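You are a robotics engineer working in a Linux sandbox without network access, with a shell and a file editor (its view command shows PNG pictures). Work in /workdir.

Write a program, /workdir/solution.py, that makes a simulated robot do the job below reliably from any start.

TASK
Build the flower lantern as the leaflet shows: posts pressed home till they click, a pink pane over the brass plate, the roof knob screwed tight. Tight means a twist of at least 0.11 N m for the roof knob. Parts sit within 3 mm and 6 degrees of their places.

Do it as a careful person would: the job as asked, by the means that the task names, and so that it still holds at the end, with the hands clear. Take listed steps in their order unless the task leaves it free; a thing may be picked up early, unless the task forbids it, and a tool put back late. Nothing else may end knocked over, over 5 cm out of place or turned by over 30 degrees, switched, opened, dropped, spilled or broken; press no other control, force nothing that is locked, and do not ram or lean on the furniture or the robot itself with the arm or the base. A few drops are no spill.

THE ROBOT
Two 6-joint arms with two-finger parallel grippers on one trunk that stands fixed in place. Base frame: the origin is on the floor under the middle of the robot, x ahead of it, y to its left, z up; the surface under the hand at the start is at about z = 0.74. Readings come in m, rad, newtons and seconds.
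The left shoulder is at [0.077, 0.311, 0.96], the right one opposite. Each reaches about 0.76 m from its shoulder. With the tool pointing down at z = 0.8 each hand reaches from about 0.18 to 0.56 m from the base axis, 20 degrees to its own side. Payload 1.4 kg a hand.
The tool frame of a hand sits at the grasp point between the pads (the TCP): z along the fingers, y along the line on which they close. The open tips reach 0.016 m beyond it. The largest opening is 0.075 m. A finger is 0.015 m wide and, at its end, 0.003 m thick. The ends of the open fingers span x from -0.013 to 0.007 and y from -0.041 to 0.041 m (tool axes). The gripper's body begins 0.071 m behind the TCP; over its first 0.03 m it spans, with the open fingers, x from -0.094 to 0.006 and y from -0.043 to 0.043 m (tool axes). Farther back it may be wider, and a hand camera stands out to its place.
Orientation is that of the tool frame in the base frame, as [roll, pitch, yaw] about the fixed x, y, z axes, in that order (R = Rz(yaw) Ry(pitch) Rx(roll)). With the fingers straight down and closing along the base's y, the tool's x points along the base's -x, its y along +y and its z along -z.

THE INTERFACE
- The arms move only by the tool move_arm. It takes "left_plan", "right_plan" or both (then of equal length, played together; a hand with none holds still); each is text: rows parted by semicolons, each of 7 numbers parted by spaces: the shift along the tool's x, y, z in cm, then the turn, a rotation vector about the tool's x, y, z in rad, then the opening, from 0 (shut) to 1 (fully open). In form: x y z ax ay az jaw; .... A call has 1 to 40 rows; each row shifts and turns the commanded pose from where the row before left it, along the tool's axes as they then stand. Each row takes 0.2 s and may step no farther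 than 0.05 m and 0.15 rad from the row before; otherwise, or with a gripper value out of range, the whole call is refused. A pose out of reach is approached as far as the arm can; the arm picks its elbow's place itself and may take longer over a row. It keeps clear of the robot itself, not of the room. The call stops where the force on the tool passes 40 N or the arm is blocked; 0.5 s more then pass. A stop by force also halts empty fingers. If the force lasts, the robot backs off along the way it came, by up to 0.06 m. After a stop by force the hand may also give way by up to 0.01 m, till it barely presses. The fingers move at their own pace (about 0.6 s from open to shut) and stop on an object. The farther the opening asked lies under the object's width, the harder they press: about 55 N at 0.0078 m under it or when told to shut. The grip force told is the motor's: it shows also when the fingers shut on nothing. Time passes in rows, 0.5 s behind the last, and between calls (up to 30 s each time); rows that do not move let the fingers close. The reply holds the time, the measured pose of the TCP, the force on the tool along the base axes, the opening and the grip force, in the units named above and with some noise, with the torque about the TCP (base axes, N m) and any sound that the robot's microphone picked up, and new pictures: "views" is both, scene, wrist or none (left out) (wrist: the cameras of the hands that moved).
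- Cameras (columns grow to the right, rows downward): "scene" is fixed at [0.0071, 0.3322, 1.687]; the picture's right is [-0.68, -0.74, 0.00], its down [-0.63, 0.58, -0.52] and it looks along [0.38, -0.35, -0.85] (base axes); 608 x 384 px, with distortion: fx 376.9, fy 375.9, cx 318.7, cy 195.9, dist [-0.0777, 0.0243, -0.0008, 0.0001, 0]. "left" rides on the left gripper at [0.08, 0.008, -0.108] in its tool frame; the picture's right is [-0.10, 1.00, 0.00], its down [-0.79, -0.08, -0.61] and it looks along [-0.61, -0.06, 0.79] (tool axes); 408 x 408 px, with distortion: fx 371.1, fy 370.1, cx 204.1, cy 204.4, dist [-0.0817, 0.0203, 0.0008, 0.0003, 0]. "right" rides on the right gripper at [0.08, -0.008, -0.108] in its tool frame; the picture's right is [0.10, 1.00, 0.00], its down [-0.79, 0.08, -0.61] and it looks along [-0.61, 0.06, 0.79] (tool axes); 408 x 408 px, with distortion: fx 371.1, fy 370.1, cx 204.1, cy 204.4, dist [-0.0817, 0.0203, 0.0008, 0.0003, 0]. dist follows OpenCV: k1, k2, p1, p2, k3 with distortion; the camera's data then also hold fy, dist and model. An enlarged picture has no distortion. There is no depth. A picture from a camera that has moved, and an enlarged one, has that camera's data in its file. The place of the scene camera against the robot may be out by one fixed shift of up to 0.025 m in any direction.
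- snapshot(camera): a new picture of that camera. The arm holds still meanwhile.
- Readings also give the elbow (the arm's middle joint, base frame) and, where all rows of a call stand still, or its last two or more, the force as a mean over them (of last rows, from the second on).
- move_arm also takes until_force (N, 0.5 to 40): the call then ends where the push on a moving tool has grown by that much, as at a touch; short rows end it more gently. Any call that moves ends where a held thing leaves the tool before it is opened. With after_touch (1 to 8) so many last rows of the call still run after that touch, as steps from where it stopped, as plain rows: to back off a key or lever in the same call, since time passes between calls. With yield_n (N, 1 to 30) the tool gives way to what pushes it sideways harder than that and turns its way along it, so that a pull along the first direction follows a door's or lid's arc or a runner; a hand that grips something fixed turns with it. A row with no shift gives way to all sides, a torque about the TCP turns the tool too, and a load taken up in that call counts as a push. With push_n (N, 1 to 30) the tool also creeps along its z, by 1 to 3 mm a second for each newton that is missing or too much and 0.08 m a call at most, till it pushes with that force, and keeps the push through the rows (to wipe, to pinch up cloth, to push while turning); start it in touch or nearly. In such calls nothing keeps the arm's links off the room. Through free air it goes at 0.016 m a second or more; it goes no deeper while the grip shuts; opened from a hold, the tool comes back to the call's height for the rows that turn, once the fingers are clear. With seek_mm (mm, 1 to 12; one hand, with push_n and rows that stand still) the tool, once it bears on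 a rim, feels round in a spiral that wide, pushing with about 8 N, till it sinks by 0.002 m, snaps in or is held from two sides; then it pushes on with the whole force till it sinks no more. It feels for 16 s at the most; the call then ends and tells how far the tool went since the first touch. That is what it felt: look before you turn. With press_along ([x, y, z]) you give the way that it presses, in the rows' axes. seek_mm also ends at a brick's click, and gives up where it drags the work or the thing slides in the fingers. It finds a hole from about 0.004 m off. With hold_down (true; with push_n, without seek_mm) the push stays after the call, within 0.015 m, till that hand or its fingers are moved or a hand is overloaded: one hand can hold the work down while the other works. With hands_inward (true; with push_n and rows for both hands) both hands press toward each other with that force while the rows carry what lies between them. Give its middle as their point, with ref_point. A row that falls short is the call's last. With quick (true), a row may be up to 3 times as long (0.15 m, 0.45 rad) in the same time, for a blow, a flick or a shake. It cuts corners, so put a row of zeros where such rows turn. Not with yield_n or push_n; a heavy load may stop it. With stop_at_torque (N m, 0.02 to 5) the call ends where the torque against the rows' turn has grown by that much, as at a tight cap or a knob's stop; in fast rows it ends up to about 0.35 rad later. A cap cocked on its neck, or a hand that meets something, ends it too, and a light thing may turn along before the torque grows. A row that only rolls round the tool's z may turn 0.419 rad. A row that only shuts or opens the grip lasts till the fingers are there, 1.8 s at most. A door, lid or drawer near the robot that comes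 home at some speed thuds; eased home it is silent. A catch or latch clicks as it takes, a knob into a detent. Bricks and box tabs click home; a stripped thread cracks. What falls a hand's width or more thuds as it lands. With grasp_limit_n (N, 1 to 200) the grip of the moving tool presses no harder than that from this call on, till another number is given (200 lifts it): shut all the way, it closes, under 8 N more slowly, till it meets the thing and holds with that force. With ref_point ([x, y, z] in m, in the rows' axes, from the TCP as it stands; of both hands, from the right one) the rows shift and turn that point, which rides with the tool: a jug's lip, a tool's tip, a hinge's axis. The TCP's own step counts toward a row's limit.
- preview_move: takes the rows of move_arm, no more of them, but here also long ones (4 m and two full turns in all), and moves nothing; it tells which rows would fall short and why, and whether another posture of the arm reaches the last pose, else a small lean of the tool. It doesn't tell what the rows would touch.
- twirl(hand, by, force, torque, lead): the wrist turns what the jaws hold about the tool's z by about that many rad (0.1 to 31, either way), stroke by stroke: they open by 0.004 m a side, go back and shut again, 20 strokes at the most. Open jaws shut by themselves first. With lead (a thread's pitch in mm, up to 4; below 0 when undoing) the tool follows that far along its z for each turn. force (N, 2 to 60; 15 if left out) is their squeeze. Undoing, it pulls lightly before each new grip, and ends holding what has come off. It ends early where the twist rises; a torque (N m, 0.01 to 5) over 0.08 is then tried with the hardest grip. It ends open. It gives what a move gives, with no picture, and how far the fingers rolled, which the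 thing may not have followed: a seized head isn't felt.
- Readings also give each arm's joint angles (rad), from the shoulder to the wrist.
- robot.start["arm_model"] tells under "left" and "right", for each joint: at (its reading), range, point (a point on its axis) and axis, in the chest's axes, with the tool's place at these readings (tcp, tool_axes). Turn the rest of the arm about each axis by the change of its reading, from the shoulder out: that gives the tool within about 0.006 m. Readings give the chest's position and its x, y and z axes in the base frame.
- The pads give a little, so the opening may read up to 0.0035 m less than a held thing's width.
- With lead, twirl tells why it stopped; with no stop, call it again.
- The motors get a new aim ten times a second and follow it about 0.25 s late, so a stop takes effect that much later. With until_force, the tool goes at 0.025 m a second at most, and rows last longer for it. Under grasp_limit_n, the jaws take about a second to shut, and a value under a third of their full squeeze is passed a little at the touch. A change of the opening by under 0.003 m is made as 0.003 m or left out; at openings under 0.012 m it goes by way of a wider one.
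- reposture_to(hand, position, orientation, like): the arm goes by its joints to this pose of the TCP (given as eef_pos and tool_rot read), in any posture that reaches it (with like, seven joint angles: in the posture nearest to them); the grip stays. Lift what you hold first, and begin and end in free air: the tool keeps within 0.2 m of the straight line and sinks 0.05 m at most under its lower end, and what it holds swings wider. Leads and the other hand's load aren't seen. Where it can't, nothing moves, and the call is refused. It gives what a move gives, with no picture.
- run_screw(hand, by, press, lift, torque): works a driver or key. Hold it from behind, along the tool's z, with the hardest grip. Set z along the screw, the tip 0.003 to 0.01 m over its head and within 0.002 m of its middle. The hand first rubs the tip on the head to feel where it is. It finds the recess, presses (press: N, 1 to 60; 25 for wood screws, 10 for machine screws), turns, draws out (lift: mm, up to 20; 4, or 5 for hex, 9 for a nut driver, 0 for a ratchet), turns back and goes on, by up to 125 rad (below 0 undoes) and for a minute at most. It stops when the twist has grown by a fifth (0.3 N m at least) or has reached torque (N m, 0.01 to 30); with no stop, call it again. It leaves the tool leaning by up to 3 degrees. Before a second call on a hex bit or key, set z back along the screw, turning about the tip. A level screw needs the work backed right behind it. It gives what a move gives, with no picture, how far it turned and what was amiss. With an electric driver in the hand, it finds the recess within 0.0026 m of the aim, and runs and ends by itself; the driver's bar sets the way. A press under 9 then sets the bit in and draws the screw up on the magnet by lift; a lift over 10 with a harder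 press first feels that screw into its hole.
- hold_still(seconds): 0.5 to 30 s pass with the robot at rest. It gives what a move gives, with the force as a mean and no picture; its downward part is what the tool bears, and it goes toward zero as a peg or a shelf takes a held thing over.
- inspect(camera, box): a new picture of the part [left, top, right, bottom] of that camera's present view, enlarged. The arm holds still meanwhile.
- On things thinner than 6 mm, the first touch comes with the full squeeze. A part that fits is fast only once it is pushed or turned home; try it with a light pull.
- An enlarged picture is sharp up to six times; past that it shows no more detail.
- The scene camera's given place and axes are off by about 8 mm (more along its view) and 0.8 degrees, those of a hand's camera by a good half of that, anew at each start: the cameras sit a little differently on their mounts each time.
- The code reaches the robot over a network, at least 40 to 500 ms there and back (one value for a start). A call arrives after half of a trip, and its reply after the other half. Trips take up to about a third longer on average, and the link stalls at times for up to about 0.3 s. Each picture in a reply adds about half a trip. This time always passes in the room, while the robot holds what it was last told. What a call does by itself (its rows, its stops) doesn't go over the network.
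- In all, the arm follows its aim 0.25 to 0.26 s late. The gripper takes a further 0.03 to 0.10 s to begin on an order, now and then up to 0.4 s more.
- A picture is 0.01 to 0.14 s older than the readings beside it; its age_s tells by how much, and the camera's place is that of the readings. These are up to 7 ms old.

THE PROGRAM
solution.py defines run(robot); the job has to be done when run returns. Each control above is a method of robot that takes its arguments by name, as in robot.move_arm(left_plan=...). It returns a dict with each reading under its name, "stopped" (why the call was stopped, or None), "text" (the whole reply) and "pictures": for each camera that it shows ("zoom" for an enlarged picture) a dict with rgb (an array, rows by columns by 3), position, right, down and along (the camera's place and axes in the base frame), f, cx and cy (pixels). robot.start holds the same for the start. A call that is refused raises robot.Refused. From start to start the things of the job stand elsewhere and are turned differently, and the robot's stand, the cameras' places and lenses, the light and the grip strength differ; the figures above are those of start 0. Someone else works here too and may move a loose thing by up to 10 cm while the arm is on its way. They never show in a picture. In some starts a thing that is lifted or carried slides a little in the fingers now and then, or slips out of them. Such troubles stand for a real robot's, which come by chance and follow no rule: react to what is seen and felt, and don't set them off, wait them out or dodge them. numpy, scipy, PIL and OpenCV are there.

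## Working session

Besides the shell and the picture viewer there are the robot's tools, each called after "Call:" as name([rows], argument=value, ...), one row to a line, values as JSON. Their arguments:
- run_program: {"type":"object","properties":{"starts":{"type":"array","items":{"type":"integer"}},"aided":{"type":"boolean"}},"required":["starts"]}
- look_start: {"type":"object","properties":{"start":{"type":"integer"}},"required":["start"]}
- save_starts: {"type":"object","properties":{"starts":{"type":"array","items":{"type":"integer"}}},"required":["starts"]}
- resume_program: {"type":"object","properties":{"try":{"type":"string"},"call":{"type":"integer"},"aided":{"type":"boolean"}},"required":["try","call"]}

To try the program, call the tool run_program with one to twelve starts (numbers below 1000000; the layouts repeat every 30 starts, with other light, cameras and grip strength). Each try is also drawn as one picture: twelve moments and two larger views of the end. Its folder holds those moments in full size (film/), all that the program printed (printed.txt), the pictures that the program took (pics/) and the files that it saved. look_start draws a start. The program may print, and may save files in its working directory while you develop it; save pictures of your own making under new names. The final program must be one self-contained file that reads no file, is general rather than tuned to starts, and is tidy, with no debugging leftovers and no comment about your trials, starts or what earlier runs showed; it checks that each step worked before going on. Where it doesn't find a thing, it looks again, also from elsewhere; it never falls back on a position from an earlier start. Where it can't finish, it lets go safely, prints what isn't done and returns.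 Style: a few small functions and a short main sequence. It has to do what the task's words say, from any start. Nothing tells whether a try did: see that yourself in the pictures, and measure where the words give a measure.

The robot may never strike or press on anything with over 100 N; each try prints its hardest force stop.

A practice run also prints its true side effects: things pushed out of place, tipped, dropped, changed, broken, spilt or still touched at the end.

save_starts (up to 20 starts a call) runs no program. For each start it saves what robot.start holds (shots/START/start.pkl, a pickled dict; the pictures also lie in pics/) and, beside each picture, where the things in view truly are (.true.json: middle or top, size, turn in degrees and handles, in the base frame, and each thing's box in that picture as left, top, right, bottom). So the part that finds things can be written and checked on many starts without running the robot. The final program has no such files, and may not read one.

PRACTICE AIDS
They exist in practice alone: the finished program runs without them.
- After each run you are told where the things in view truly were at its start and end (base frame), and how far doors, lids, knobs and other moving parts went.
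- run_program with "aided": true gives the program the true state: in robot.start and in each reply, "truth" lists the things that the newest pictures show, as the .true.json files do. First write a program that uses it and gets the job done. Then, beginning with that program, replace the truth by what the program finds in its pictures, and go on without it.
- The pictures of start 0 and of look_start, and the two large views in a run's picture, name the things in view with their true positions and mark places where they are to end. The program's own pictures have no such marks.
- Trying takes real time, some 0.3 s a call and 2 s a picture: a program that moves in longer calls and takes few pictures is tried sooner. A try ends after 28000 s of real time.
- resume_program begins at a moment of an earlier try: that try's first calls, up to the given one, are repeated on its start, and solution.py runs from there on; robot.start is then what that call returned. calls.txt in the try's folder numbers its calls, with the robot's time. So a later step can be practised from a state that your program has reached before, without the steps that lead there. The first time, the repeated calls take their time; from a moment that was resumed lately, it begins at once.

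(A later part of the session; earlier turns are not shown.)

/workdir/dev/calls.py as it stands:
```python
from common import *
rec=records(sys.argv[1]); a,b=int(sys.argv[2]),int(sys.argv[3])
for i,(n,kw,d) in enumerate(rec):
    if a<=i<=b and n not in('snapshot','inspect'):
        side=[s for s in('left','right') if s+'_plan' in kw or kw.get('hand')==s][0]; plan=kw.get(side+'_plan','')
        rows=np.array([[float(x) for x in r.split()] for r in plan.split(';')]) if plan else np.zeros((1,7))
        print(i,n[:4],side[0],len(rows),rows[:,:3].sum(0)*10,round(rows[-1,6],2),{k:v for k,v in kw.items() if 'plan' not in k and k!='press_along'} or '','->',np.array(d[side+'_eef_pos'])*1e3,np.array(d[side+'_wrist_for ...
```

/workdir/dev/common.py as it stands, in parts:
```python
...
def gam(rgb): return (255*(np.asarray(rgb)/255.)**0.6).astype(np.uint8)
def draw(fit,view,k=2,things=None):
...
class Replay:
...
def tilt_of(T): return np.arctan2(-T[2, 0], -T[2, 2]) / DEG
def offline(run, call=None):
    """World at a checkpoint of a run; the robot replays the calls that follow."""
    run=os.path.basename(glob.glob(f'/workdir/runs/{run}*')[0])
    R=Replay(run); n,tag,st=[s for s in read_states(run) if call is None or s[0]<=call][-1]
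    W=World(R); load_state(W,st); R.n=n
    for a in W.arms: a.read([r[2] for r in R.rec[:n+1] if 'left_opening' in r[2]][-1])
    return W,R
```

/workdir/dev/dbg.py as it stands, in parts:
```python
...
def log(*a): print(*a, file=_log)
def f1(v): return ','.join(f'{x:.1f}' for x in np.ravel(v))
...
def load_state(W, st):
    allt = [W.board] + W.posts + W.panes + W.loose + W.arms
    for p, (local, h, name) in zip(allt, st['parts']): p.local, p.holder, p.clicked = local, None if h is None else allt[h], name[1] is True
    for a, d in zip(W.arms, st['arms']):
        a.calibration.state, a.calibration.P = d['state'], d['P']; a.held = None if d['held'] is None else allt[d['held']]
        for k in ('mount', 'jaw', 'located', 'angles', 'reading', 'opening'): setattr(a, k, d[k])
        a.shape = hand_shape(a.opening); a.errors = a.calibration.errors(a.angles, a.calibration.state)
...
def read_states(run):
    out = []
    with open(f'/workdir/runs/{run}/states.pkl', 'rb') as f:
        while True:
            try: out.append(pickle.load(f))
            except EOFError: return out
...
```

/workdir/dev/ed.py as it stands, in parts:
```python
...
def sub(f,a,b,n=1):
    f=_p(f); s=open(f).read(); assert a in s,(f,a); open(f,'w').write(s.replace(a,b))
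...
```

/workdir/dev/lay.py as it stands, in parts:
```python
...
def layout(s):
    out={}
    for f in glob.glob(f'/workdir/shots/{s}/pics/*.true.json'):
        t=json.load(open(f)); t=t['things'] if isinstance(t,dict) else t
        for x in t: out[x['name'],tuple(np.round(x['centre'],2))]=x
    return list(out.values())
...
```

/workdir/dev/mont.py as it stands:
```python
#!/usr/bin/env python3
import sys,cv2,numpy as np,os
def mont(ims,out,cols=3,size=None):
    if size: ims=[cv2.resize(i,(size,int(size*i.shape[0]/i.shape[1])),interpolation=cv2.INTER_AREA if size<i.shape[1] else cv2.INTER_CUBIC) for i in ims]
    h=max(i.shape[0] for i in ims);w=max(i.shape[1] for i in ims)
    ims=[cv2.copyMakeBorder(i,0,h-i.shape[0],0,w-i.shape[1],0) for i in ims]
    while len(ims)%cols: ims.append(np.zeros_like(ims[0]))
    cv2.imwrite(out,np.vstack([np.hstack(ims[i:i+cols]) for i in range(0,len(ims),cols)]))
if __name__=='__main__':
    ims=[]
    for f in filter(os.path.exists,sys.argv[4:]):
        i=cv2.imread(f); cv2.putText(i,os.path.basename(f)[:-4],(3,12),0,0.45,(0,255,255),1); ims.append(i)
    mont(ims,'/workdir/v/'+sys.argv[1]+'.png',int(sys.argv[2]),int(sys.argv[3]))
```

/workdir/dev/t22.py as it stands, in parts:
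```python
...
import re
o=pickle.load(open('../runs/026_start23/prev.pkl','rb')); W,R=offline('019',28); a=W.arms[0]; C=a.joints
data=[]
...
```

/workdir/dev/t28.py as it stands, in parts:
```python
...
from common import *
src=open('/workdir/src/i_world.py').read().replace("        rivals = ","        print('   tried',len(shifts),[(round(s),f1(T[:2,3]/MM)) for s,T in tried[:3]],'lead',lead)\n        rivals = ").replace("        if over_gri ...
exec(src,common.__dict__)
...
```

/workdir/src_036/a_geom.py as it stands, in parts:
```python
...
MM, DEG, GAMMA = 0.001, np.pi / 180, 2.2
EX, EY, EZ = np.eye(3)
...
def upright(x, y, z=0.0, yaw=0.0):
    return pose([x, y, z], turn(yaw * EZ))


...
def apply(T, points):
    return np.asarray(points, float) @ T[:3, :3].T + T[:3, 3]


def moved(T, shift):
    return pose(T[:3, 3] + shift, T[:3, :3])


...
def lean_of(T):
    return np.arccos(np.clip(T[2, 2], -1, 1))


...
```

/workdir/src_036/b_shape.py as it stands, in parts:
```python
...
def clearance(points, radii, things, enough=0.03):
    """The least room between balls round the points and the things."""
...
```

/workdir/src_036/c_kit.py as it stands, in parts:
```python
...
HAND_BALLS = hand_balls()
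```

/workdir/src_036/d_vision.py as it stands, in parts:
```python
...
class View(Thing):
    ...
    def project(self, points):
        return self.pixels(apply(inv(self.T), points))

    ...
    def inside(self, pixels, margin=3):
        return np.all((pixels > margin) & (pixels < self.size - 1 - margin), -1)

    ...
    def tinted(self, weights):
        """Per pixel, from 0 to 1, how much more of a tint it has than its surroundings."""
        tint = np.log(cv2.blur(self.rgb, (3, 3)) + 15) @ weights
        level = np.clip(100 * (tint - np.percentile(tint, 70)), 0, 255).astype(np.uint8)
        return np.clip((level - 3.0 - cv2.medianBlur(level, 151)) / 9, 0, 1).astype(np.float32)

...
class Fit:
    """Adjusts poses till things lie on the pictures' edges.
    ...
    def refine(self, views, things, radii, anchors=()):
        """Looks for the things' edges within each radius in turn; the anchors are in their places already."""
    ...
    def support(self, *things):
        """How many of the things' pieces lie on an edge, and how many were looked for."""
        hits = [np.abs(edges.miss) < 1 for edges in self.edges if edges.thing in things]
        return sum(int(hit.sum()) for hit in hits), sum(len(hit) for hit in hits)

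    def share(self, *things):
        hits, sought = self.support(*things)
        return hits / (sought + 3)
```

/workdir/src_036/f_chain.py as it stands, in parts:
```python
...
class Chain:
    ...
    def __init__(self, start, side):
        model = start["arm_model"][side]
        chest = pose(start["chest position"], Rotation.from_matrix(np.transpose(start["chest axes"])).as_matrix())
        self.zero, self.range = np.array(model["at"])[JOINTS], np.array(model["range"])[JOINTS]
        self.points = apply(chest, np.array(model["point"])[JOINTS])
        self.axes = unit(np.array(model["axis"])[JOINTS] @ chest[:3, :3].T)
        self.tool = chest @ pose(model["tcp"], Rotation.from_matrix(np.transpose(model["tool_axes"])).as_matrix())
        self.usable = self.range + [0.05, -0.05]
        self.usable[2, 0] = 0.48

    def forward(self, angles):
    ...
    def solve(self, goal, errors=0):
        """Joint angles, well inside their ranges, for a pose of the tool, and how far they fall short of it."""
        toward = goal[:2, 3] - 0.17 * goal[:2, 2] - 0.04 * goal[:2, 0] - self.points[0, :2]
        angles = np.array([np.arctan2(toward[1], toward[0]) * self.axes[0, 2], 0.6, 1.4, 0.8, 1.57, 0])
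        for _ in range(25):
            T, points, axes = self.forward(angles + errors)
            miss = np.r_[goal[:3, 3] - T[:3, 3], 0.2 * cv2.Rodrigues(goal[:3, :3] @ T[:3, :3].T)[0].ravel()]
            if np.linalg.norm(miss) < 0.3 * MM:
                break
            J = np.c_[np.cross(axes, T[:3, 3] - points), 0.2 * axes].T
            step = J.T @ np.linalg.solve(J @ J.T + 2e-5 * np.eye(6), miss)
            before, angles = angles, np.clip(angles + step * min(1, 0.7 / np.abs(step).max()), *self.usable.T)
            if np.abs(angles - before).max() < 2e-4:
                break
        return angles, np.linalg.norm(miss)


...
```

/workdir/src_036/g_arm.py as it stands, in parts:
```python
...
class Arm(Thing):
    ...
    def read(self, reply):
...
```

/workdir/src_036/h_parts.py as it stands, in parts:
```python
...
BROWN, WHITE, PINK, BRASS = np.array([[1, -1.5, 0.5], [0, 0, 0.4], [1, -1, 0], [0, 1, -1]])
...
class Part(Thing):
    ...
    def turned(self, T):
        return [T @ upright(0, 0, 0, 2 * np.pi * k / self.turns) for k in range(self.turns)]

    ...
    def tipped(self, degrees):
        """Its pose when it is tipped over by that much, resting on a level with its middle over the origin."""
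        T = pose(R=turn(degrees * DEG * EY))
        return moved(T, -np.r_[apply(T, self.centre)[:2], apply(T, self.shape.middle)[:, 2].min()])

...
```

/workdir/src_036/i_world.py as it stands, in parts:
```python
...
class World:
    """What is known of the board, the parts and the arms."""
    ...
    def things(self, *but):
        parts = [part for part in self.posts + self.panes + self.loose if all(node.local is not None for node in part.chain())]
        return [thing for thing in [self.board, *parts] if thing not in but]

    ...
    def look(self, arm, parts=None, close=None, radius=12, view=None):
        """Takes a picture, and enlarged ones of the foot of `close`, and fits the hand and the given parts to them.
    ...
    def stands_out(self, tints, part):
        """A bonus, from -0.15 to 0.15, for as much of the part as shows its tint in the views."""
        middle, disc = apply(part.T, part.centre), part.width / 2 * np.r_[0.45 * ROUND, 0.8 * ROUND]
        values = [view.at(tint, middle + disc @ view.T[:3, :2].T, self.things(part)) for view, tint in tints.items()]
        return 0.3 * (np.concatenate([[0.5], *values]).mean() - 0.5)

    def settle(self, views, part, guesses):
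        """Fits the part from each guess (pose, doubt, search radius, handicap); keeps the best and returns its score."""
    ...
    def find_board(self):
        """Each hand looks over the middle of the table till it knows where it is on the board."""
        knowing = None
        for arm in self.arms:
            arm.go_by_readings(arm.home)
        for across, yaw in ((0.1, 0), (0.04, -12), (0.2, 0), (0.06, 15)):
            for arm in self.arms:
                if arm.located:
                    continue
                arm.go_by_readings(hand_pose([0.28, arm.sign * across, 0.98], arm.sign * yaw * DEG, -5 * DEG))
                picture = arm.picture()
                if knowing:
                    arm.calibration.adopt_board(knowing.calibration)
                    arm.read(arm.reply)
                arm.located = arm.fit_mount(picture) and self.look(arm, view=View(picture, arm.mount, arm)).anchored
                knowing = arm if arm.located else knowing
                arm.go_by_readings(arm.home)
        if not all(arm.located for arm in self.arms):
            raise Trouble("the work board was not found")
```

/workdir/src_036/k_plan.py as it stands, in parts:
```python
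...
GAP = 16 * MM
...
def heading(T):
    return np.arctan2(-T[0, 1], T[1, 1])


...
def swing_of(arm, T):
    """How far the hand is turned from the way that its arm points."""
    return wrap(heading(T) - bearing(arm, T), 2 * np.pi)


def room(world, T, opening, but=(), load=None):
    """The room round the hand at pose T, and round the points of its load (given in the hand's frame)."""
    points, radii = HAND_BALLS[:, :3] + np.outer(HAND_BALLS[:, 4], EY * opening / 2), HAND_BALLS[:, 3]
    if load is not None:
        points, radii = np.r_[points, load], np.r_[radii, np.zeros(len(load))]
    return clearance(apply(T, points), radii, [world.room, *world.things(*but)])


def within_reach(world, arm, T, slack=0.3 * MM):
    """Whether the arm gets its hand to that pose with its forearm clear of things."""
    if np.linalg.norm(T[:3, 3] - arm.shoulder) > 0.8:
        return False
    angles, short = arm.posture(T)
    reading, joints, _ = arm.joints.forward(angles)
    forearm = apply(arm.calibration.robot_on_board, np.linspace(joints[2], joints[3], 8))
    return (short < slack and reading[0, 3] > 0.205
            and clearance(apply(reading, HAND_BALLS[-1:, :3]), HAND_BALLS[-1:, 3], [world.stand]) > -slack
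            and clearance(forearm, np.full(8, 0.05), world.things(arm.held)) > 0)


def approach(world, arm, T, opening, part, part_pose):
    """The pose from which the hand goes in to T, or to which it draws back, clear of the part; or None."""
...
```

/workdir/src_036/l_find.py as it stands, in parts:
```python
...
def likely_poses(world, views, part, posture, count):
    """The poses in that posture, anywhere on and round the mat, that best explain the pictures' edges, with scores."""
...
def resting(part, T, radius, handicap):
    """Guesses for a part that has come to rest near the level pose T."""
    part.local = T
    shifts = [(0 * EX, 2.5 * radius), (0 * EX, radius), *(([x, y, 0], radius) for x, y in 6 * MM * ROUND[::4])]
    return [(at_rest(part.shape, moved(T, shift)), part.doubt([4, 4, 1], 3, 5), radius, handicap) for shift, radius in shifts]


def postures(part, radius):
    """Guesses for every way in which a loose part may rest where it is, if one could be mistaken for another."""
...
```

```bash
cd /workdir/dev; python3 - <<'E'
from ed import *
sub('f_chain.py','''        self.usable[2, 0] = 0.48
''','''        self.usable[2, 0] = 0.77  # stretched farther, the arm swings long after its readings have come to rest
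''')
sub('f_chain.py','''            before, angles = angles, np.clip(angles + step * min(1, 0.7 / np.abs(step).max()), *self.usable.T)
''','''            before, angles = angles, np.clip(angles + step * min(1, 0.7 / np.abs(step).max()), low, high)
''')
sub('f_chain.py','''        angles = np.array([np.arctan2(toward[1], toward[0]) * self.axes[0, 2], 0.6, 1.4, 0.8, 1.57, 0])
''','''        angles = np.array([np.arctan2(toward[1], toward[0]) * self.axes[0, 2], 0.6, 1.4, 0.8, 1.57, 0])
        low, high = self.usable[:, 0] - np.minimum(errors, 0), self.usable[:, 1] - np.maximum(errors, 0)
''')
sub('i_world.py','arm.sign * across, 0.98]','arm.sign * across, 0.96]')
sub('k_plan.py','''            and clearance(apply(reading, HAND_BALLS[-1:, :3]), HAND_BALLS[-1:, 3], [world.stand]) > -slack
''','''            and clearance(apply(reading, HAND_BALLS[:, :3]), HAND_BALLS[:, 3], [world.stand]) > -slack
''')
E
sh all.sh t18.py
```

```text
0 cup:l30 cand:r10 base:r10 r40 l20 l30 l10 r10 r10 r10 r10 knob:r30 fram:l20 roof:r10 knob:r30* knob:r-0 | -125.0,-34.3 293 2115 0.000 29s
2 cup:l10 cand:l10 roof:l40 knob:r10 base:l20 l40 l20 l30 l20 r20 r10 r10 r10 fram:l20 roof:l30 knob:l30* knob:r-0 | -125.0,-234.3 302 2214 0.000 17s
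4 cup:l20 cand:l20 roof:r20 knob:r10 base:r20 l40 l20 l30 l10 r10 r10 r10 r10 fram:l20 roof:r20 knob:r-0 | -125.0,-134.3 294 2174 0.000 15s
6 cup:l10 cand:l10 knob:l10 base:l10 l20 l10 l10 l10 r10 r10 r10 r10 fram:l10 roof:r10 knob:r-0 | -125.0,-113.9 282 2079 0.000 12s
8 cup:r10 cand:l40 base:r10 l40 l20 l30 l10 r10 r10 r10 r10 fram:l20 roof:r10 knob:r-0 | -125.0,-84.3 273 2061 0.000 14s
10 cup:r10 cand:l30 base:r10 knob:r40* knob:r50* knob:l-40* knob:r30 l20 l10 l10 l10 r10 r10 r10 r10 fram:l10 roof:r10 knob:r-0 | -125.0,36.1 314 2372 0.000 43s
12 cup:r10 cand:r10 knob:r10 base:r10 r40 l20 l30 l10 r10 r10 r10 r10 fram:l20 roof:r10 knob:r-0 | -125.0,-34.3 282 2054 0.000 12s
14 cup:l10 cand:l20 knob:r-0 base:r10 l20 l10 l10 l10 r10 r10 r10 r10 fram:l10 roof:r10 knob:l30* knob:r-0 | -125.0,-63.9 295 2219 0.000 18s
16 cup:r10 cand:l30 knob:r-0 base:r10 l40 l20 l30 l10 r10 r10 r10 r10 fram:l20 roof:r10 knob:r-0 | -125.0,-84.3 284 2126 0.000 17s
18 cup:r40 cand:r10 base:r10 r30 l30 l30 l20 r10 r10 r10 r20 fram:r-0 roof:r10 knob:r-0 | -125.0,65.7 269 2006 0.000 13s
20 cup:l10 cand:l10 roof:r40 base:l20 l40 l20 l30 l10 r20 r10 r10 r10 fram:l20 roof:l30 knob:r-0 | -125.0,-184.3 283 2141 0.000 16s
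22 cup:r10 cand:l30 knob:r30 base:r10 r40 l20 l30 l10 r10 r10 r10 r10 fram:l20 roof:r10 knob:r-0 | -125.0,-34.3 284 2108 0.000 15s
24 cup:r10 cand:r10 knob:r10 base:r10 r40 l20 l30 l10 r10 r10 r10 r10 fram:l20 roof:r10 knob:r-0 | -125.0,-34.3 282 2040 0.000 13s
26 cup:r20 cand:l20 roof:r10 base:r20 l40 l20 l30 l10 r10 r10 r10 r10 fram:l20 roof:r10 knob:r-0 | -125.0,-134.3 284 2097 0.000 15s
28 cup:l-10 cand:l10 knob:l10 base:l10 l20 l10 l10 l10 r10 r10 r10 r10 fram:l10 roof:r10 knob:l30* knob:r-0 | -125.0,-163.9 293 2150 0.000 15s
1 cup:r50 cand:r10 knob:l10 base:r10 r40 l20 l30 l10 r10 r10 r10 r10 fram:r10 roof:r10 knob:l-0* knob:r-0 | -125.0,-34.3 294 2161 0.000 16s
3 cup:r10 cand:r20 knob:r10 base:r10 l40 l20 l30 l10 r10 r10 r10 r10 fram:l20 roof:r10 knob:r-0 | -125.0,-84.3 282 2070 0.000 17s
5 cup:r20 cand:r10 base:r10 l40 l20 l30 l10 r10 r10 r10 r10 knob:r30 fram:l20 roof:r10 knob:l30* knob:r-0 | -125.0,-84.3 292 2154 0.000 26s
7 cup:r10 cand:r10 base:r10 l20 l10 l10 l10 r10 r10 r10 r10 fram:l10 roof:r10 knob:r-0 | -125.0,-13.9 272 2034 0.000 11s
9 cup:r10 cand:l20 knob:r10 base:r10 l20 l10 l10 l10 r10 r10 r10 r10 fram:l10 roof:r10 knob:r-0 | -125.0,-13.9 285 2128 0.000 12s
11 cup:l10 cand:l10 knob:l10 base:l10 l20 l10 l10 l10 r10 r10 r10 r10 fram:l10 roof:r10 knob:l30* knob:r-0 | -125.0,-113.9 293 2121 0.000 15s
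13 cup:r10 cand:r10 knob:r10 base:r10 r40 l20 l30 l10 r10 r10 r10 r10 fram:l20 roof:r10 knob:r-0 | -125.0,-34.3 280 2064 0.000 13s
15 cup:l20 cand:l20 roof:r20 knob:r10 base:r20 l40 l20 l30 l10 r10 r10 r10 r10 fram:l20 roof:r20 knob:r-0 | -125.0,-134.3 294 2164 0.000 15s
17 cup:l-10 cand:r10 knob:l10 base:r10 l20 l10 l10 l10 r10 r10 r10 r10 fram:l10 roof:r10 knob:l30* knob:r-0 | -125.0,-13.9 297 2247 0.000 15s
19 cup:r-0 cand:l-50* cand:r10 knob:r10 base:r10 r40 l20 l30 l10 r10 r10 r10 r10 fram:l20 roof:r10 knob:r30* knob:r-0 | -125.0,-34.3 304 2219 0.014 19s
21 cup:r10 cand:r10 knob:r10 base:r10 r40 l20 l30 l10 r10 r10 r10 r10 fram:l20 roof:r10 knob:r30* knob:r-0 | -125.0,-34.3 291 2091 0.000 18s
23 cup:r20 cand:l30 base:r10 r40 l20 l30 l10 r10 r10 r10 r10 fram:l20 roof:r10 knob:r-0 | -125.0,-34.3 274 2061 0.000 14s
25 cup:r10 cand:r10 knob:r10 base:r10 r30 l30 l30 l20 r10 r10 r10 r20 fram:r20 roof:r10 knob:r-0 | -125.0,65.7 280 2060 0.000 14s
27 cup:r40 cand:r20 knob:r10 base:r10 l20 l10 l10 l10 r10 r10 r10 r10 fram:l10 roof:r10 knob:r-0 | -125.0,36.1 282 2120 0.000 14s
29 cup:r-0 cand:r10 knob:r10 base:r10 r40 l20 l30 l10 r10 r10 r10 r10 fram:l20 roof:r10 knob:l30* knob:r-0 | -125.0,-34.3 291 2139 0.014 15s
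```

```bash
cd /workdir/dev; ./sm 036_start87; python3 - <<'E'
from common import *
for n,tag,st in read_states('036_start87'):
    if tag!='look': print(n,tag,end='; ')
E
```

```text
#finding c0 
  located base lead .75 14 .1,0,11.7 lean .1 yaw 0
  located roof lead .45 14 -125.1,-175.9,31.4 lean .2 yaw 28.8
  located frame lead .74 14 -50.3,364.0,5.9 lean .4 yaw 20.3
  located candle lead .92 14 -65.3,221.9,22.0 lean .2 yaw 0
  located cup lead .42 14 113.3,-17.3,8.3 lean 19.1 yaw 0
  located knob lead .57 14 10.8,-112.0,13.9 lean .6 yaw 0
#cup c37 [r40.0] cup;[r0] cand;
#setting c125 [r10.0][r10.0] base;
#posts c146 [l20.0] post;[r15.0](snap)[l10.0](snap) post;[l10.0] post;[r15.0](snap)[l10.0] post;[r15.0](snap)
#panes c320 [r10.0] pane;[r10.0] pane;[r10.0] pane;[r10.0] pane;
#frame c476 [l10.0] fram;[r10.0] roof;
#knob c526 
<run_path>.NoWay: no arm can bring the knob to its place
END c 528 cpu 176 real 1599
37 finding the parts; 37 cup; 100 candle; 125 cup and candle; 125 knob; 127 knob; 127 knob; 127 knob; 127 knob; 127 base; 146 knob; 146 knob; 146 knob; 146 knob; 146 knob; 146 setting the base near; 146 post; 168 press; 184 post; 225 post; 259 press; 274 post; 305 press; 320 posts; 320 pane; 358 pane; 397 pane; 437 pane; 476 panes; 476 knob; 476 knob; 476 knob; 476 knob; 476 knob; 476 frame; 503 roof; 526 frame and roof; 
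```

```bash
cd /workdir/dev; cat lay.py; python3 - <<'E'
from lay import layout
import numpy as np
for s in range(30):
    L=layout(s); ps=[t['centre'] for t in L if 'post' in t['name']]; pn=[t['centre'] for t in L if 'pane' in t['name']]
    bx=ps[0][0]-.06; by=min(p[1] for p in ps)-.15 if len(ps)==4 else max(p[1] for p in pn)+.152
    out=f'{s} b({bx*1000:.0f},{by*1000:.0f})'
    for n in ('cup','candle','frame','roof','knob'):
        ts=[t for t in L if t['name'].split()[-1]==n]
        out+=f' {n[:3]}'+(f"({(ts[0]['centre'][0]-bx)*1000:.0f},{(ts[0]['centre'][1]-by)*1000:.0f})"+(f"t{ts[0].get('tilt')}" if ts[0].get('tilt') else '') if ts else '?')
    print(out)
E
```

```text
from common import *
def layout(s):
    out={}
    for f in glob.glob(f'/workdir/shots/{s}/pics/*.true.json'):
        t=json.load(open(f)); t=t['things'] if isinstance(t,dict) else t
        for x in t: out[x['name'],tuple(np.round(x['centre'],2))]=x
    return list(out.values())
if __name__=='__main__':
  ims=[]
  for s in range(30):
    L=layout(s); ps=[t['centre'] for t in L if 'post' in t['name']]; pn=[t['centre'] for t in L if 'pane' in t['name']]
    bx=ps[0][0]-.06; by=min(p[1] for p in ps)-.15 if len(ps)==4 else max(p[1] for p in pn)+.15
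    im=np.full((130,260,3),255,np.uint8); P=lambda x,y:(int(130-(y-by)*280),int(125-(x-.22)*280))
    def box(x,y,a,b,yaw,c,f=1): cv2.polylines(im,[np.array([P(*(np.array([x,y])+turn(yaw*DEG*EZ)[:2,:2]@(q*[a,b]))) for q in SQUARE])],True,c,f)
    box(bx-.045,by,.15,.38,0,(180,180,180)); box(bx,by,.066,.066,0,(0,0,0),2); box(bx+.06,by+.24,.02,.112,0,(90,90,90)); box(bx+.043,by-.24,.048,.108,0,(90,90,90))
    for t in L:
        n=t['name'].split()[-1]; c=t['centre']
        if n=='roof': box(c[0],c[1],.066,.066,t['yaw'],(255,0,0),2)
        if n=='frame': box(c[0],c[1],.061,.061,t['yaw'],(0,100,160),2)
        if n in('cup','candle','knob'): cv2.circle(im,P(*c[:2]),{'cup':6,'candle':5,'knob':4}[n],{'cup':(0,200,220),'candle':(0,160,0),'knob':(0,0,255)}[n],-1)
    for sy in(-.3,.3): cv2.circle(im,P(.06,sy),int(.34*280),(255,0,255),1)
    cv2.putText(im,f'{s}',(2,12),0,.45,(0,0,0)); im[-1]=0; im[:,-1]=0; ims.append(im)
  mont(ims,'/workdir/v/a.png',5)
0 b(493,-100) cup(-83,249) can(-161,-129) fra(-74,380)t5 roo(-155,-290) kno(134,-138)
1 b(493,-100) cup(114,27)t17 can(-165,-116) fra(-132,199) roo(-125,-241) kno(-180,8)
2 b(493,100) cup(-31,128) can? fra(-54,307) roo(-134,-349) kno?
3 b(493,-50) cup(-187,160) can(-214,241)t17 fra(-52,247) roo(-153,-340) kno(-140,-195)
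4 b(493,0) cup(-136,71) can(10,356) fra(-143,334) roo(-163,-275) kno?
5 b(493,-50) cup(-95,176) can(-153,-167) fra(-115,331) roo(-130,-312) kno(120,-141)
6 b(443,50) cup(-64,-147) can(-181,220) fra(-114,364) roo(-163,-290) kno(-145,-119)
7 b(443,-50) cup(-156,-115) can(-34,-143) fra(-48,257) roo(-141,-359) kno(-162,155)
8 b(493,-50) cup(-116,12) can(17,224) fra(-152,279) roo(-139,-297) kno(-165,80)
9 b(443,-50) cup(-141,-95) can(-177,280) fra(-60,366) roo(-118,-322) kno(7,-110)
10 b(443,-100) cup(-155,23) can(-25,243) fra(-139,239) roo(-120,-173) kno(150,-88)t180
11 b(443,50) cup(-135,8) can(-178,102) fra(-143,243) roo(-144,-320) kno(-116,-54)
12 b(493,-100) cup(-39,124) can(-101,-117) fra(-124,304) roo(-114,-388)t12 kno(-185,82)
13 b(493,-100) cup(-214,-24)t12 can(-25,-103) fra(-68,324) roo(-97,-397)t9 kno(-191,64)
14 b(443,0) cup(-192,96) can(-3,292) fra(-138,281) roo(-157,-241) kno(121,-395)
15 b(493,0) cup(-98,221) can(-191,133) fra(-115,371) roo(-158,-255) kno(-131,-133)
16 b(493,-50) cup(-165,-51) can(10,207) fra(-55,328) roo(-110,-344) kno(-50,-150)
17 b(443,-50) cup(-214,133)t12 can(-142,166) fra(-79,353) roo(-91,-259) kno(-130,-24)
18 b(493,-200) cup(114,-12)t17 can(-107,-11) fra(-112,359) roo(-106,-328) kno(-126,-168)
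19 b(493,-100) cup(-28,120) can(20,424)t90 fra(-123,363) roo(-121,-316) kno(-130,38)
20 b(493,50) cup(-71,176) can(-156,73) fra(-48,358) roo(-145,-268) kno(-210,89)
21 b(493,-100) cup(-126,98) can(-112,-114) fra(-52,275) roo(-146,-306) kno(-128,29)
22 b(493,-100) cup(-207,202)t15 can(-89,238) fra(-126,371) roo(-152,-339) kno(122,-53)
23 b(493,-100) cup(-94,220) can(-29,359) fra(-166,348) roo(-166,-311) kno(-181,-194)
24 b(493,-100) cup(-176,121) can(-146,-120) fra(-79,314) roo(-144,-364) kno(-144,-182)
25 b(493,-200) cup(-199,292)t22 can(-148,-29) fra(-39,303) roo(-140,-218) kno(-165,46)
26 b(493,0) cup(-151,-92) can(-87,140) fra(-110,359) roo(-116,-247) kno(-174,95)
27 b(443,-100) cup(113,-17)t18 can(-65,222) fra(-50,364) roo(-125,-176) kno(11,-112)
28 b(443,100) cup(-210,-80)t14 can(-193,51) fra(-114,355) roo(-134,-325) kno(-128,-188)
29 b(493,-100) cup(-53,142) can(-181,-108) fra(-86,347) roo(-140,-287) kno(-111,74)
```

```bash
cd /workdir/dev; ./lg 036_start87 '##### setting' 40; cat > t40.py <<'E'
from common import *
import common
for call in (125,127,146):
    W,R=offline('036_start87',call); k=W.knob; print(call, f1(k.T[:3,3]/MM), f1(lean_of(k.T)/DEG),f1(W.base.T[:3,3]/MM))
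    for arm in W.arms:
        for g in k.holds:
            out=[]
            for T in k.turned(k.T):
                h=T@g
                if abs(swing_of(arm,h))>2.5: continue
                r=min(room(W,h,k.width+gap,[k]) for gap in (GAP,0))
                if r>0.0:
                    out.append(f'{heading(h)/DEG:.0f}:{r/MM:.1f}'+('' if all(within_reach(W,arm,moved(h,z*EZ)) for z in (0,.028)) else 'R')+('' if approach(W,arm,h,k.width+GAP,k,T) is not None else 'A'))
            print(arm.side[0],f1(tilt_of(g)),*out)
E
python3 t40.py
```

```text
##### setting the base near c 125 cpu 115 real 818
== knob c 125 t 187.7
  chose right  tilt 10.0 0,-1.6,27.0 headings 90.0,-15.0
  n0126 pick r board 69/73  .1,-1.5,-.7,.3,0,.1
  settled knob .72 13.6,-2.4,14.1,-4.2,-90.9,-15.9
  picked False .0439 -111.9,.4,18.7,-66.7,72.0,60.9
== knob c 127 t 192.9
== knob c 127 t 192.9
== knob c 127 t 192.9
== knob c 127 t 192.9
== base c 127 t 192.9
  chose right  tilt 10.0 -1.6,0,42.5 headings 0,0
  n0128 pick r board 47/51  .4,-.6,-.3,0,.1,.1
  settled base .78 .1,.3,0,-.1,-.1,-.1
  n0132 pick r board 25/26  .6,.8,0,-.1,.1,-.2 | base 86/102 .4,.2,.2,.5,-.4,0
  picked True .0554 .5,.4,-.1,.3,.4,-.3
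  n0136 watch r board 63/63  .1,-.9,.2,.2,.1,0 | base 77/103 0,0,0,.1,0,0
  pushed 5 .7,.9,-.3,.3,-.2,.3 -1.2,-2.2,4.0
  pushed 5 .7,1.1,-.4,.4,-.2,.3 -2.1,-1.9,4.4
  pushed 5 .6,1.0,-.5,.4,-.1,.3 -1.1,-1.0,4.8
  sunk .6,1.0,-.5,.4,-.1,.3 -1.1,-1.0,4.8
  n0145 release r board 132/132  .1,-1.0,.3,.1,.1,.1 | base 104/134 -.4,-.7,0,0,0,.1
  settled base .78 -.1,0,0,-.4,.1,-.1
  FINAL base .2,.5,0,0,0,.2
== knob c 146 t 227.7
== knob c 146 t 227.7
== knob c 146 t 227.7
== knob c 146 t 227.7
== knob c 146 t 227.7
##### posts c 146 cpu 130 real 888
== post c 146 t 227.7
  chose left  tilt 20.0 -3.1,0,73.4 headings 0,-89.8
  n0148 pick l board 97/98  1.0,0,-.8,.1,.1,.1
  settled post .93 -.3,.1,-.1,.1,-.3,.4
  n0152 pick l board 84/87  .8,0,-.7,0,.1,.1 | post 33/47 .1,0,0,-.2,-.1,0
  picked True .0192 1.1,.3,.9,-.3,.1,-.2
  n0156 watch l board 133/139  1.6,.3,.1,-.3,.7,.1 | base 56/59 .5,.1,0,0,0,0 | post 50/58 -.1,0,-.1,0,.1,0
  n0160 watch l board 134/147  .3,-.4,.7,0,.3,.1 | base 80/84 .1,-.1,0,0,0,-.2 | post 78/86 0,.1,0,.1,0,.1
  aligned -.4,-.3,12.3,.2,.2,.2 2.7,-3.7,1.7
  pushed 5 -.8,-.2,2.9,-.1,.2,.2 -.7,.6,2.4
125 11.0,-112.1,-0.1 0.6 0.4,0.2,-0.3
l 10.0 90:3.3RA
l -0.0 60:1.0RA 75:4.8RA 90:4.9RA
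l 20.0
l 30.0 -105:0.2RA -60:0.2RA
l -10.0
l 40.0 -120:1.8RA -105:3.5RA -60:1.7R
l -20.0
l 50.0
l -30.0
l 60.0
l 70.0
r 10.0 90:3.3 105:2.9
r -0.0 60:1.0A 75:4.8 90:4.9 105:4.9 120:2.5
r 20.0
r 30.0 -105:0.2RA -60:0.2A
r -10.0
r 40.0 -120:1.8RA -105:3.5RA -60:1.7
r -20.0
r 50.0
r -30.0
r 60.0
r 70.0
127 -2.8,-114.5,13.9 89.4 0.4,0.2,-0.3
l 10.0
l -0.0
l 20.0
l 30.0
l -10.0
l 40.0
l -20.0
l 50.0
l -30.0
l 60.0
l 70.0
r 10.0
r -0.0
r 20.0
r 30.0
r -10.0
r 40.0
r -20.0
r 50.0
r -30.0
r 60.0
r 70.0
146 -2.8,-114.5,13.9 89.4 -124.8,27.9,-0.0
l 10.0
l -0.0
l 20.0
l 30.0
l -10.0
l 40.0
l -20.0
l 50.0
l -30.0
l 60.0
l 70.0
r 10.0
r -0.0
r 20.0
r 30.0
r -10.0
r 40.0
r -20.0
r 50.0
r -30.0
r 60.0
r 70.0
```

```bash
cd /workdir/dev; cat > t41.py <<'E'
from common import *
import common
run,call,name=sys.argv[1],int(sys.argv[2]),sys.argv[3]
W,R=offline(run,call); part=getattr(W,name); arm=[a for a in W.arms if a.side==R.rec[R.n+1][1]['camera']][0]
view=W.look(arm).view; T0=part.T; tried=[]
tints={view:view.tinted(part.tint)} if part.tint is not None else {}
for part.local,doubt,radius,handicap in postures(part,10):
    fit=Fit({part:doubt},W.things()).refine([view],[part],np.geomspace(radius,2.5,3))
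    tried.append((fit.share(part)+W.stands_out(tints,part),fit.support(part),round(lean_of(part.T)/DEG),part.local,fit))
ims=[]
for lo,hi in((0,45),(45,135),(135,181)):
    c=[t for t in tried if lo<=t[2]<hi]
    if not c: continue
    b=max(c,key=lambda t:t[0]); part.local=b[3]; print(b[:3],f1(apply(part.T,part.centre)/MM))
    im=draw(b[4],view,4); u,v=(view.project(apply(T0,part.centre))*4).astype(int); im=cv2.copyMakeBorder(im,300,300,300,300,0)
    ims.append(im[v+100:v+500,u+100:u+500])
im=cv2.copyMakeBorder(cv2.resize(gam(view.rgb)[...,::-1],None,fx=4,fy=4,interpolation=cv2.INTER_CUBIC),300,300,300,300,0); ims.append(im[v+100:v+500,u+100:u+500])
mont(ims,'/workdir/v/a.png',4)
E
python3 t41.py 036_start87 125 knob; python3 t41.py 036_start87 126 knob
```

```text
(np.float64(0.6666666666666666), (6, 6), 1) 11.6,-116.0,14.0
(np.float64(0.8695652173913043), (20, 20), 89) 10.8,-111.3,14.0
(np.float64(0.5555555555555556), (5, 6), 180) 10.6,-111.1,14.0Traceback (most recent call last):
  File "/workdir/dev/t41.py", line 4, in <module>
    W,R=offline(run,call); part=getattr(W,name); arm=[a for a in W.arms if a.side==R.rec[R.n+1][1]['camera']][0]
                                                                                   ~~~~~~~~~~~~~~~^^^^^^^^^^
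KeyError: 'camera'
```

View /workdir/v/a.png

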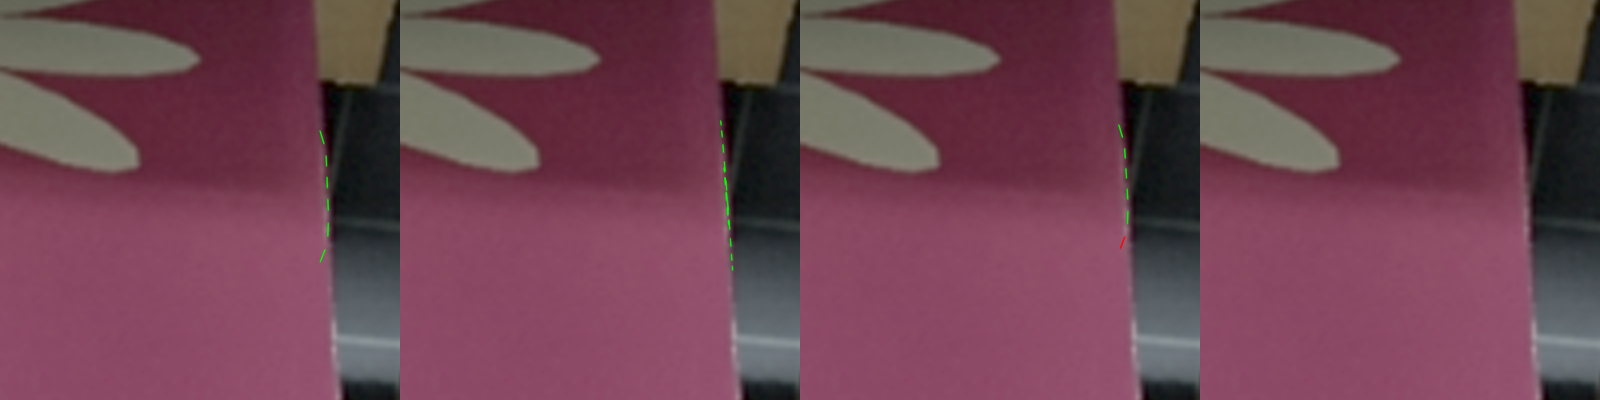

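View /workdir/runs/036_start87/n0126a.jpg

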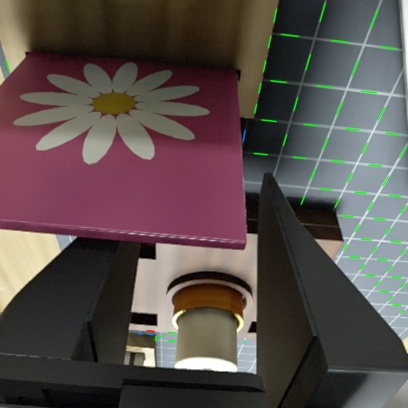

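```bash
cd /workdir/dev; cat > sv2.py <<'E'
from common import *
def survey_views(run, upto=None, since=0):
    """Views of look_round calls, with hand poses as the run had them."""
    run=os.path.basename(glob.glob(f'/workdir/runs/{run}*')[0]); R=Replay(run); W=World(R); views=[]
    calls=[int(l.split()[0][1:]) for l in open(f'/workdir/runs/{run}/log.txt') if ' look_round ' in l and l.startswith('  n')]
    sts={n:s for n,t,s in read_states(run) if t=='look'}
    for n in calls:
        if n<since or upto and n>upto: continue
        load_state(W,sts[n]); R.n=n
        for a in W.arms: a.read([r[2] for r in R.rec[:n+1] if 'left_opening' in r[2]][-1])
        arm=W.arms[R.rec[n+1][1]['camera']=='right']; v=W.look(arm).view; v.local,v.holder=v.T,None; v.n=n; views.append(v)
    return W,R,views
def truth_at(R,n,W=None):
    out={}
    for r in R.rec[:n+1]:
        t=r[2].get('truth'); t=t['things'] if isinstance(t,dict) else t
        for x in t or []: out[x['name'].split()[-1]]=x
    return out
def crop(v,p,k=3,h=50):
    u,w=v.project(np.array(p)).astype(int); im=cv2.copyMakeBorder(gam(v.rgb)[...,::-1],200,200,200,200,0)
    return cv2.resize(im[w+200-h:w+200+h,u+200-h:u+200+h],None,fx=k,fy=k,interpolation=cv2.INTER_CUBIC)
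E
python3 - <<'E'
from sv2 import *
W,R,views=survey_views('036_start63')
p=np.array([-.214,.241,.024])
ims=[]
for v in views:
    if v.inside(v.project(p),-10): im=crop(v,p,2,70); cv2.putText(im,str(v.n),(2,14),0,.5,(0,255,255)); ims.append(im)
mont(ims,'/workdir/v/a.png',4); print(len(views),len(ims))
E
./sm 036_start63
```

```text
24 4

#finding c0 
  located base lead .67 14 .1,0,11.8 lean .1 yaw 0
  located roof lead .33 14 -153.1,-339.8,30.9 lean .1 yaw 25.7
  located frame lead .73 14 -52.2,246.9,5.6 lean .2 yaw -8.0
  located candle lead .06 14 -223.7,57.2,7.7 lean 96.5 yaw -172.6
  located cup lead .69 14 -186.9,160.0,9.8 lean .7 yaw 0
  located knob lead .70 14 -140.2,-195.0,13.8 lean .4 yaw 0
  located candle lead .02 24 -223.7,57.1,7.6 lean 96.8 yaw -172.5
<run_path>.Trouble: not found: candle
END c 61 cpu 338 real 1088
```

View /workdir/v/a.png

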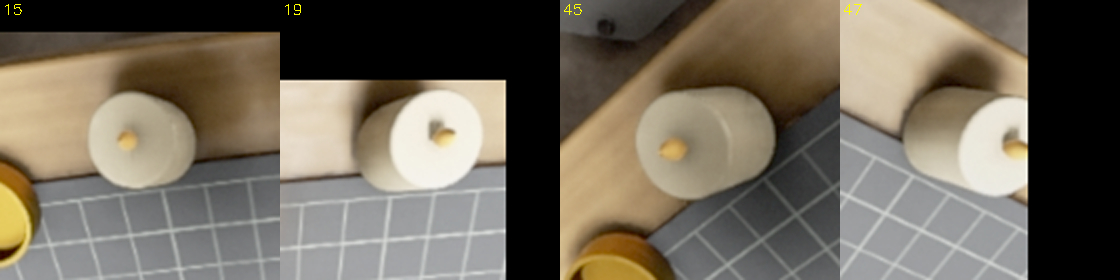

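```bash
cd /workdir/dev; cat > t42.py <<'E'
from sv2 import *
import common
W,R,views=survey_views('036_start63',upto=37)
W2,_=offline('036_start63',38)
for a,b in zip(W.loose,W2.loose): a.local=b.local
part=W.candle; part.local=None
t=time.time()
for s,T in likely_poses(W,views,part,part.tipped(0),12): print(f'{s:.2f}',f1(T[:2,3]/MM),f'{W.settle(views,part,resting(part,T,4,0)):.2f}',f1(apply(part.T,part.centre)/MM),f1(lean_of(part.T)/DEG))
part.local=None
for s,T in likely_poses(W,views,part,part.tipped(90),4): print(f'{s:.2f}',f1(T[:2,3]/MM),f'{W.settle(views,part,resting(part,T,4,0)):.2f}',f1(apply(part.T,part.centre)/MM),f1(lean_of(part.T)/DEG))
print(time.time()-t)
for x in (-.2,-.205,-.21,-.215):
    print(x,f'{W.settle(views,part,resting(part,upright(x,.241),4,0)):.2f}',f1(apply(part.T,part.centre)/MM),f1(lean_of(part.T)/DEG))
ims=[(v.tinted(WHITE)*255).astype(np.uint8)[...,None].repeat(3,2) for v in views if v.n in (15,19)]+[gam(v.rgb)[...,::-1] for v in views if v.n in (15,19)]
mont(ims,'/workdir/v/a.png',4)
E
python3 t42.py
```

```text
0.49 -216.0,244.0 0.52 -215.5,241.9,14.8 4.4
0.42 -192.0,160.0 0.41 -191.8,158.9,21.8 2.8
0.37 -140.0,-280.0 0.27 -138.2,-276.7,21.7 2.2
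0.35 -216.0,-312.0 0.33 -217.3,-316.2,14.8 4.3
0.35 -104.0,-364.0 0.22 -101.8,-367.9,21.9 0.6
0.33 -232.0,-176.0 0.25 -231.1,-175.9,14.0 0.5
0.31 -228.0,60.0 0.29 -227.6,59.6,13.9 0.6
0.31 160.0,220.0 0.57 164.2,219.0,14.4 0.6
0.31 -196.0,-304.0 0.25 -194.5,-307.1,22.0 0.8
0.29 144.0,204.0 0.41 147.9,209.9,14.1 1.6
0.29 -84.0,-356.0 0.29 -84.2,-355.1,22.1 0.9
0.28 -228.0,32.0 0.18 -231.8,27.1,13.9 0.9
0.59 -202.0,56.0 0.55 -223.7,57.0,7.7 96.4
0.57 -202.4,-140.0 0.46 -222.7,-134.4,9.6 90.5
0.56 -170.4,163.9 0.41 -193.3,157.5,18.5 91.3
0.56 -202.4,-164.0 0.40 -225.7,-153.5,9.8 90.1
71.57159066200256
-0.2 0.77 -211.6,240.8,17.6 16.4
-0.205 0.77 -211.6,240.8,17.5 16.4
-0.21 0.77 -211.6,240.8,17.7 16.3
-0.215 0.77 -211.6,240.8,17.6 16.3
```

View /workdir/v/a.png

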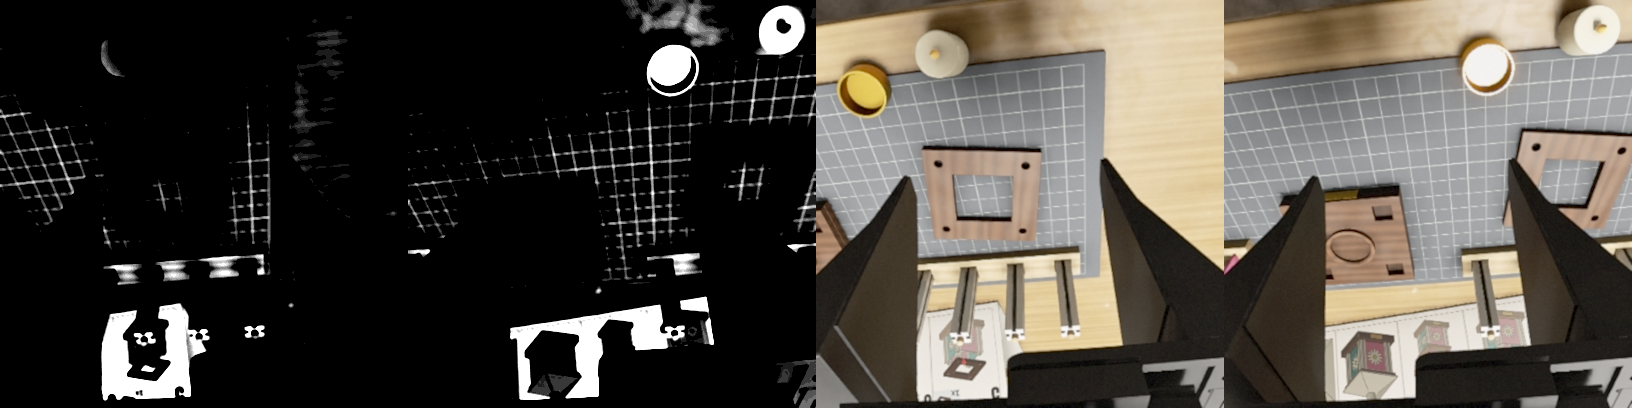

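```bash
cd /workdir/dev; grep -l "slipped\|left the tool" ../runs/*/log.txt; ./lg 036_start72 '##### cup' 16; python3 calls.py 036_start72 42 49; grep -h "slipped\|left the tool" ../runs/*/log.txt | cut -c1-200; grep -c SHIFTED ../runs/03[3-6]*/log.txt | tr '\n' ' ' | sed 's/..\/runs\///g; s/\/log.txt//g'
```

```text
../runs/035_start66/log.txt
../runs/036_start72/log.txt
##### cup and candle c 37 cpu 81 real 502
== cup c 37 t 57.6
  chose right  tilt 10.0 -1.5,-.4,25.0 headings 15.0,30.0
  n0038 pick r board 115/120  1.4,-1.1,.9,.2,.2,0
  settled cup .79 -.1,-.1,20.2,0,-179.9,-.4
  n0044 pick r board 74/77  1.5,-.1,.7,.1,.2,-.2 | cup 36/50 .6,-.6,0,.2,-.3,0
  picked True .0426 2.3,-.1,2.6,.2,.6,-.1
    c47 move_arm {} stopped in row 5 (right hand): the held thing left the tool; the commanded pose is now the measured one
  FIND cup c 47 Lost('the cup slipped out of the fingers')
  n0051 look_round l board 186/200  .7,-.3,-.5,0,.1,.1
  n0053 look_round l board 263/263  -.3,.1,-.4,0,-.1,-.1
  n0055 look_round l board 252/257  0,-.7,.1,.2,0,0
  n0057 look_round l board 341/350  -.1,.2,-.1,0,-.1,.1
  n0059 look_round l board 356/365  -.6,0,-.2,.1,-.1,-.1
  n0061 look_round l board 438/448  -.2,-.2,.4,0,0,0
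  n0063 look_round l board 286/297  .4,.8,1.1,-.3,.2,0
42 move r 2 [ 0.    0.65 -1.68] 0.8  -> [456.4  17.4 772.7] [-5.8 -4.6  0.2] 0.0601  
43 move r 2 [ 1.73 -0.35  0.92] 0.8  -> [455.1  16.4 770.8] [-3.2 -3.5 -0.2] 0.0601  
44 move r 1 [0. 0. 0.] 0.0  -> [454.4  15.5 769.1] [ 2.3  1.8 -0.5] 0.0426  
46 move r 3 [ -2.47  -0.4  -19.77] 0.0  -> [453.3  15.6 787.7] [ 0.2  1.1 -3.4] 0.0426  
47 move r 8 [  -1.6  -130.31  -16.9 ] 0.0  -> [464.2 -69.1 840.9] [1.2 1.4 0.2] 0.0 stopped in row 5 (right hand): the held thing left the tool; the commanded pose is now the measured one 
48 move r 1 [0. 0. 0.] 0.8  -> [464.3 -69.3 840.9] [1.4 0.5 0. ] 0.0598  
49 move r 4 [  1.54  -0.16 -29.85] 0.8  -> [459.6 -70.5 868.5] [ 0.1 -0.7 -2.3] 0.0598  
    c107 move_arm {} stopped in row 9 (right hand): the held thing left the tool; the commanded pose is now the measured one
  FIND base c 107 Lost('the base slipped out of the fingers')
    c47 move_arm {} stopped in row 5 (right hand): the held thing left the tool; the commanded pose is now the measured one
  FIND cup c 47 Lost('the cup slipped out of the fingers')
    raise Lost(self.held, "slipped out of the fingers")
<run_path>.Lost: the cup slipped out of the fingers
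033_start30:0 033_start31:0 033_start32:0 033_start33:0 033_start35:0 033_start40:0 033_start43:0 033_start48:0 033_start49:0 033_start52:0 034_start70:0 034_start79:0 035_start61:4 035_start66:2 036_start100:3 036_start109:1 036_start60:2 036_start62:1 036_start63:0 036_start65:2 036_start72:0 036_start73:0 036_start74:2 036_start82:2 036_start87:8 036_start88:0 
```

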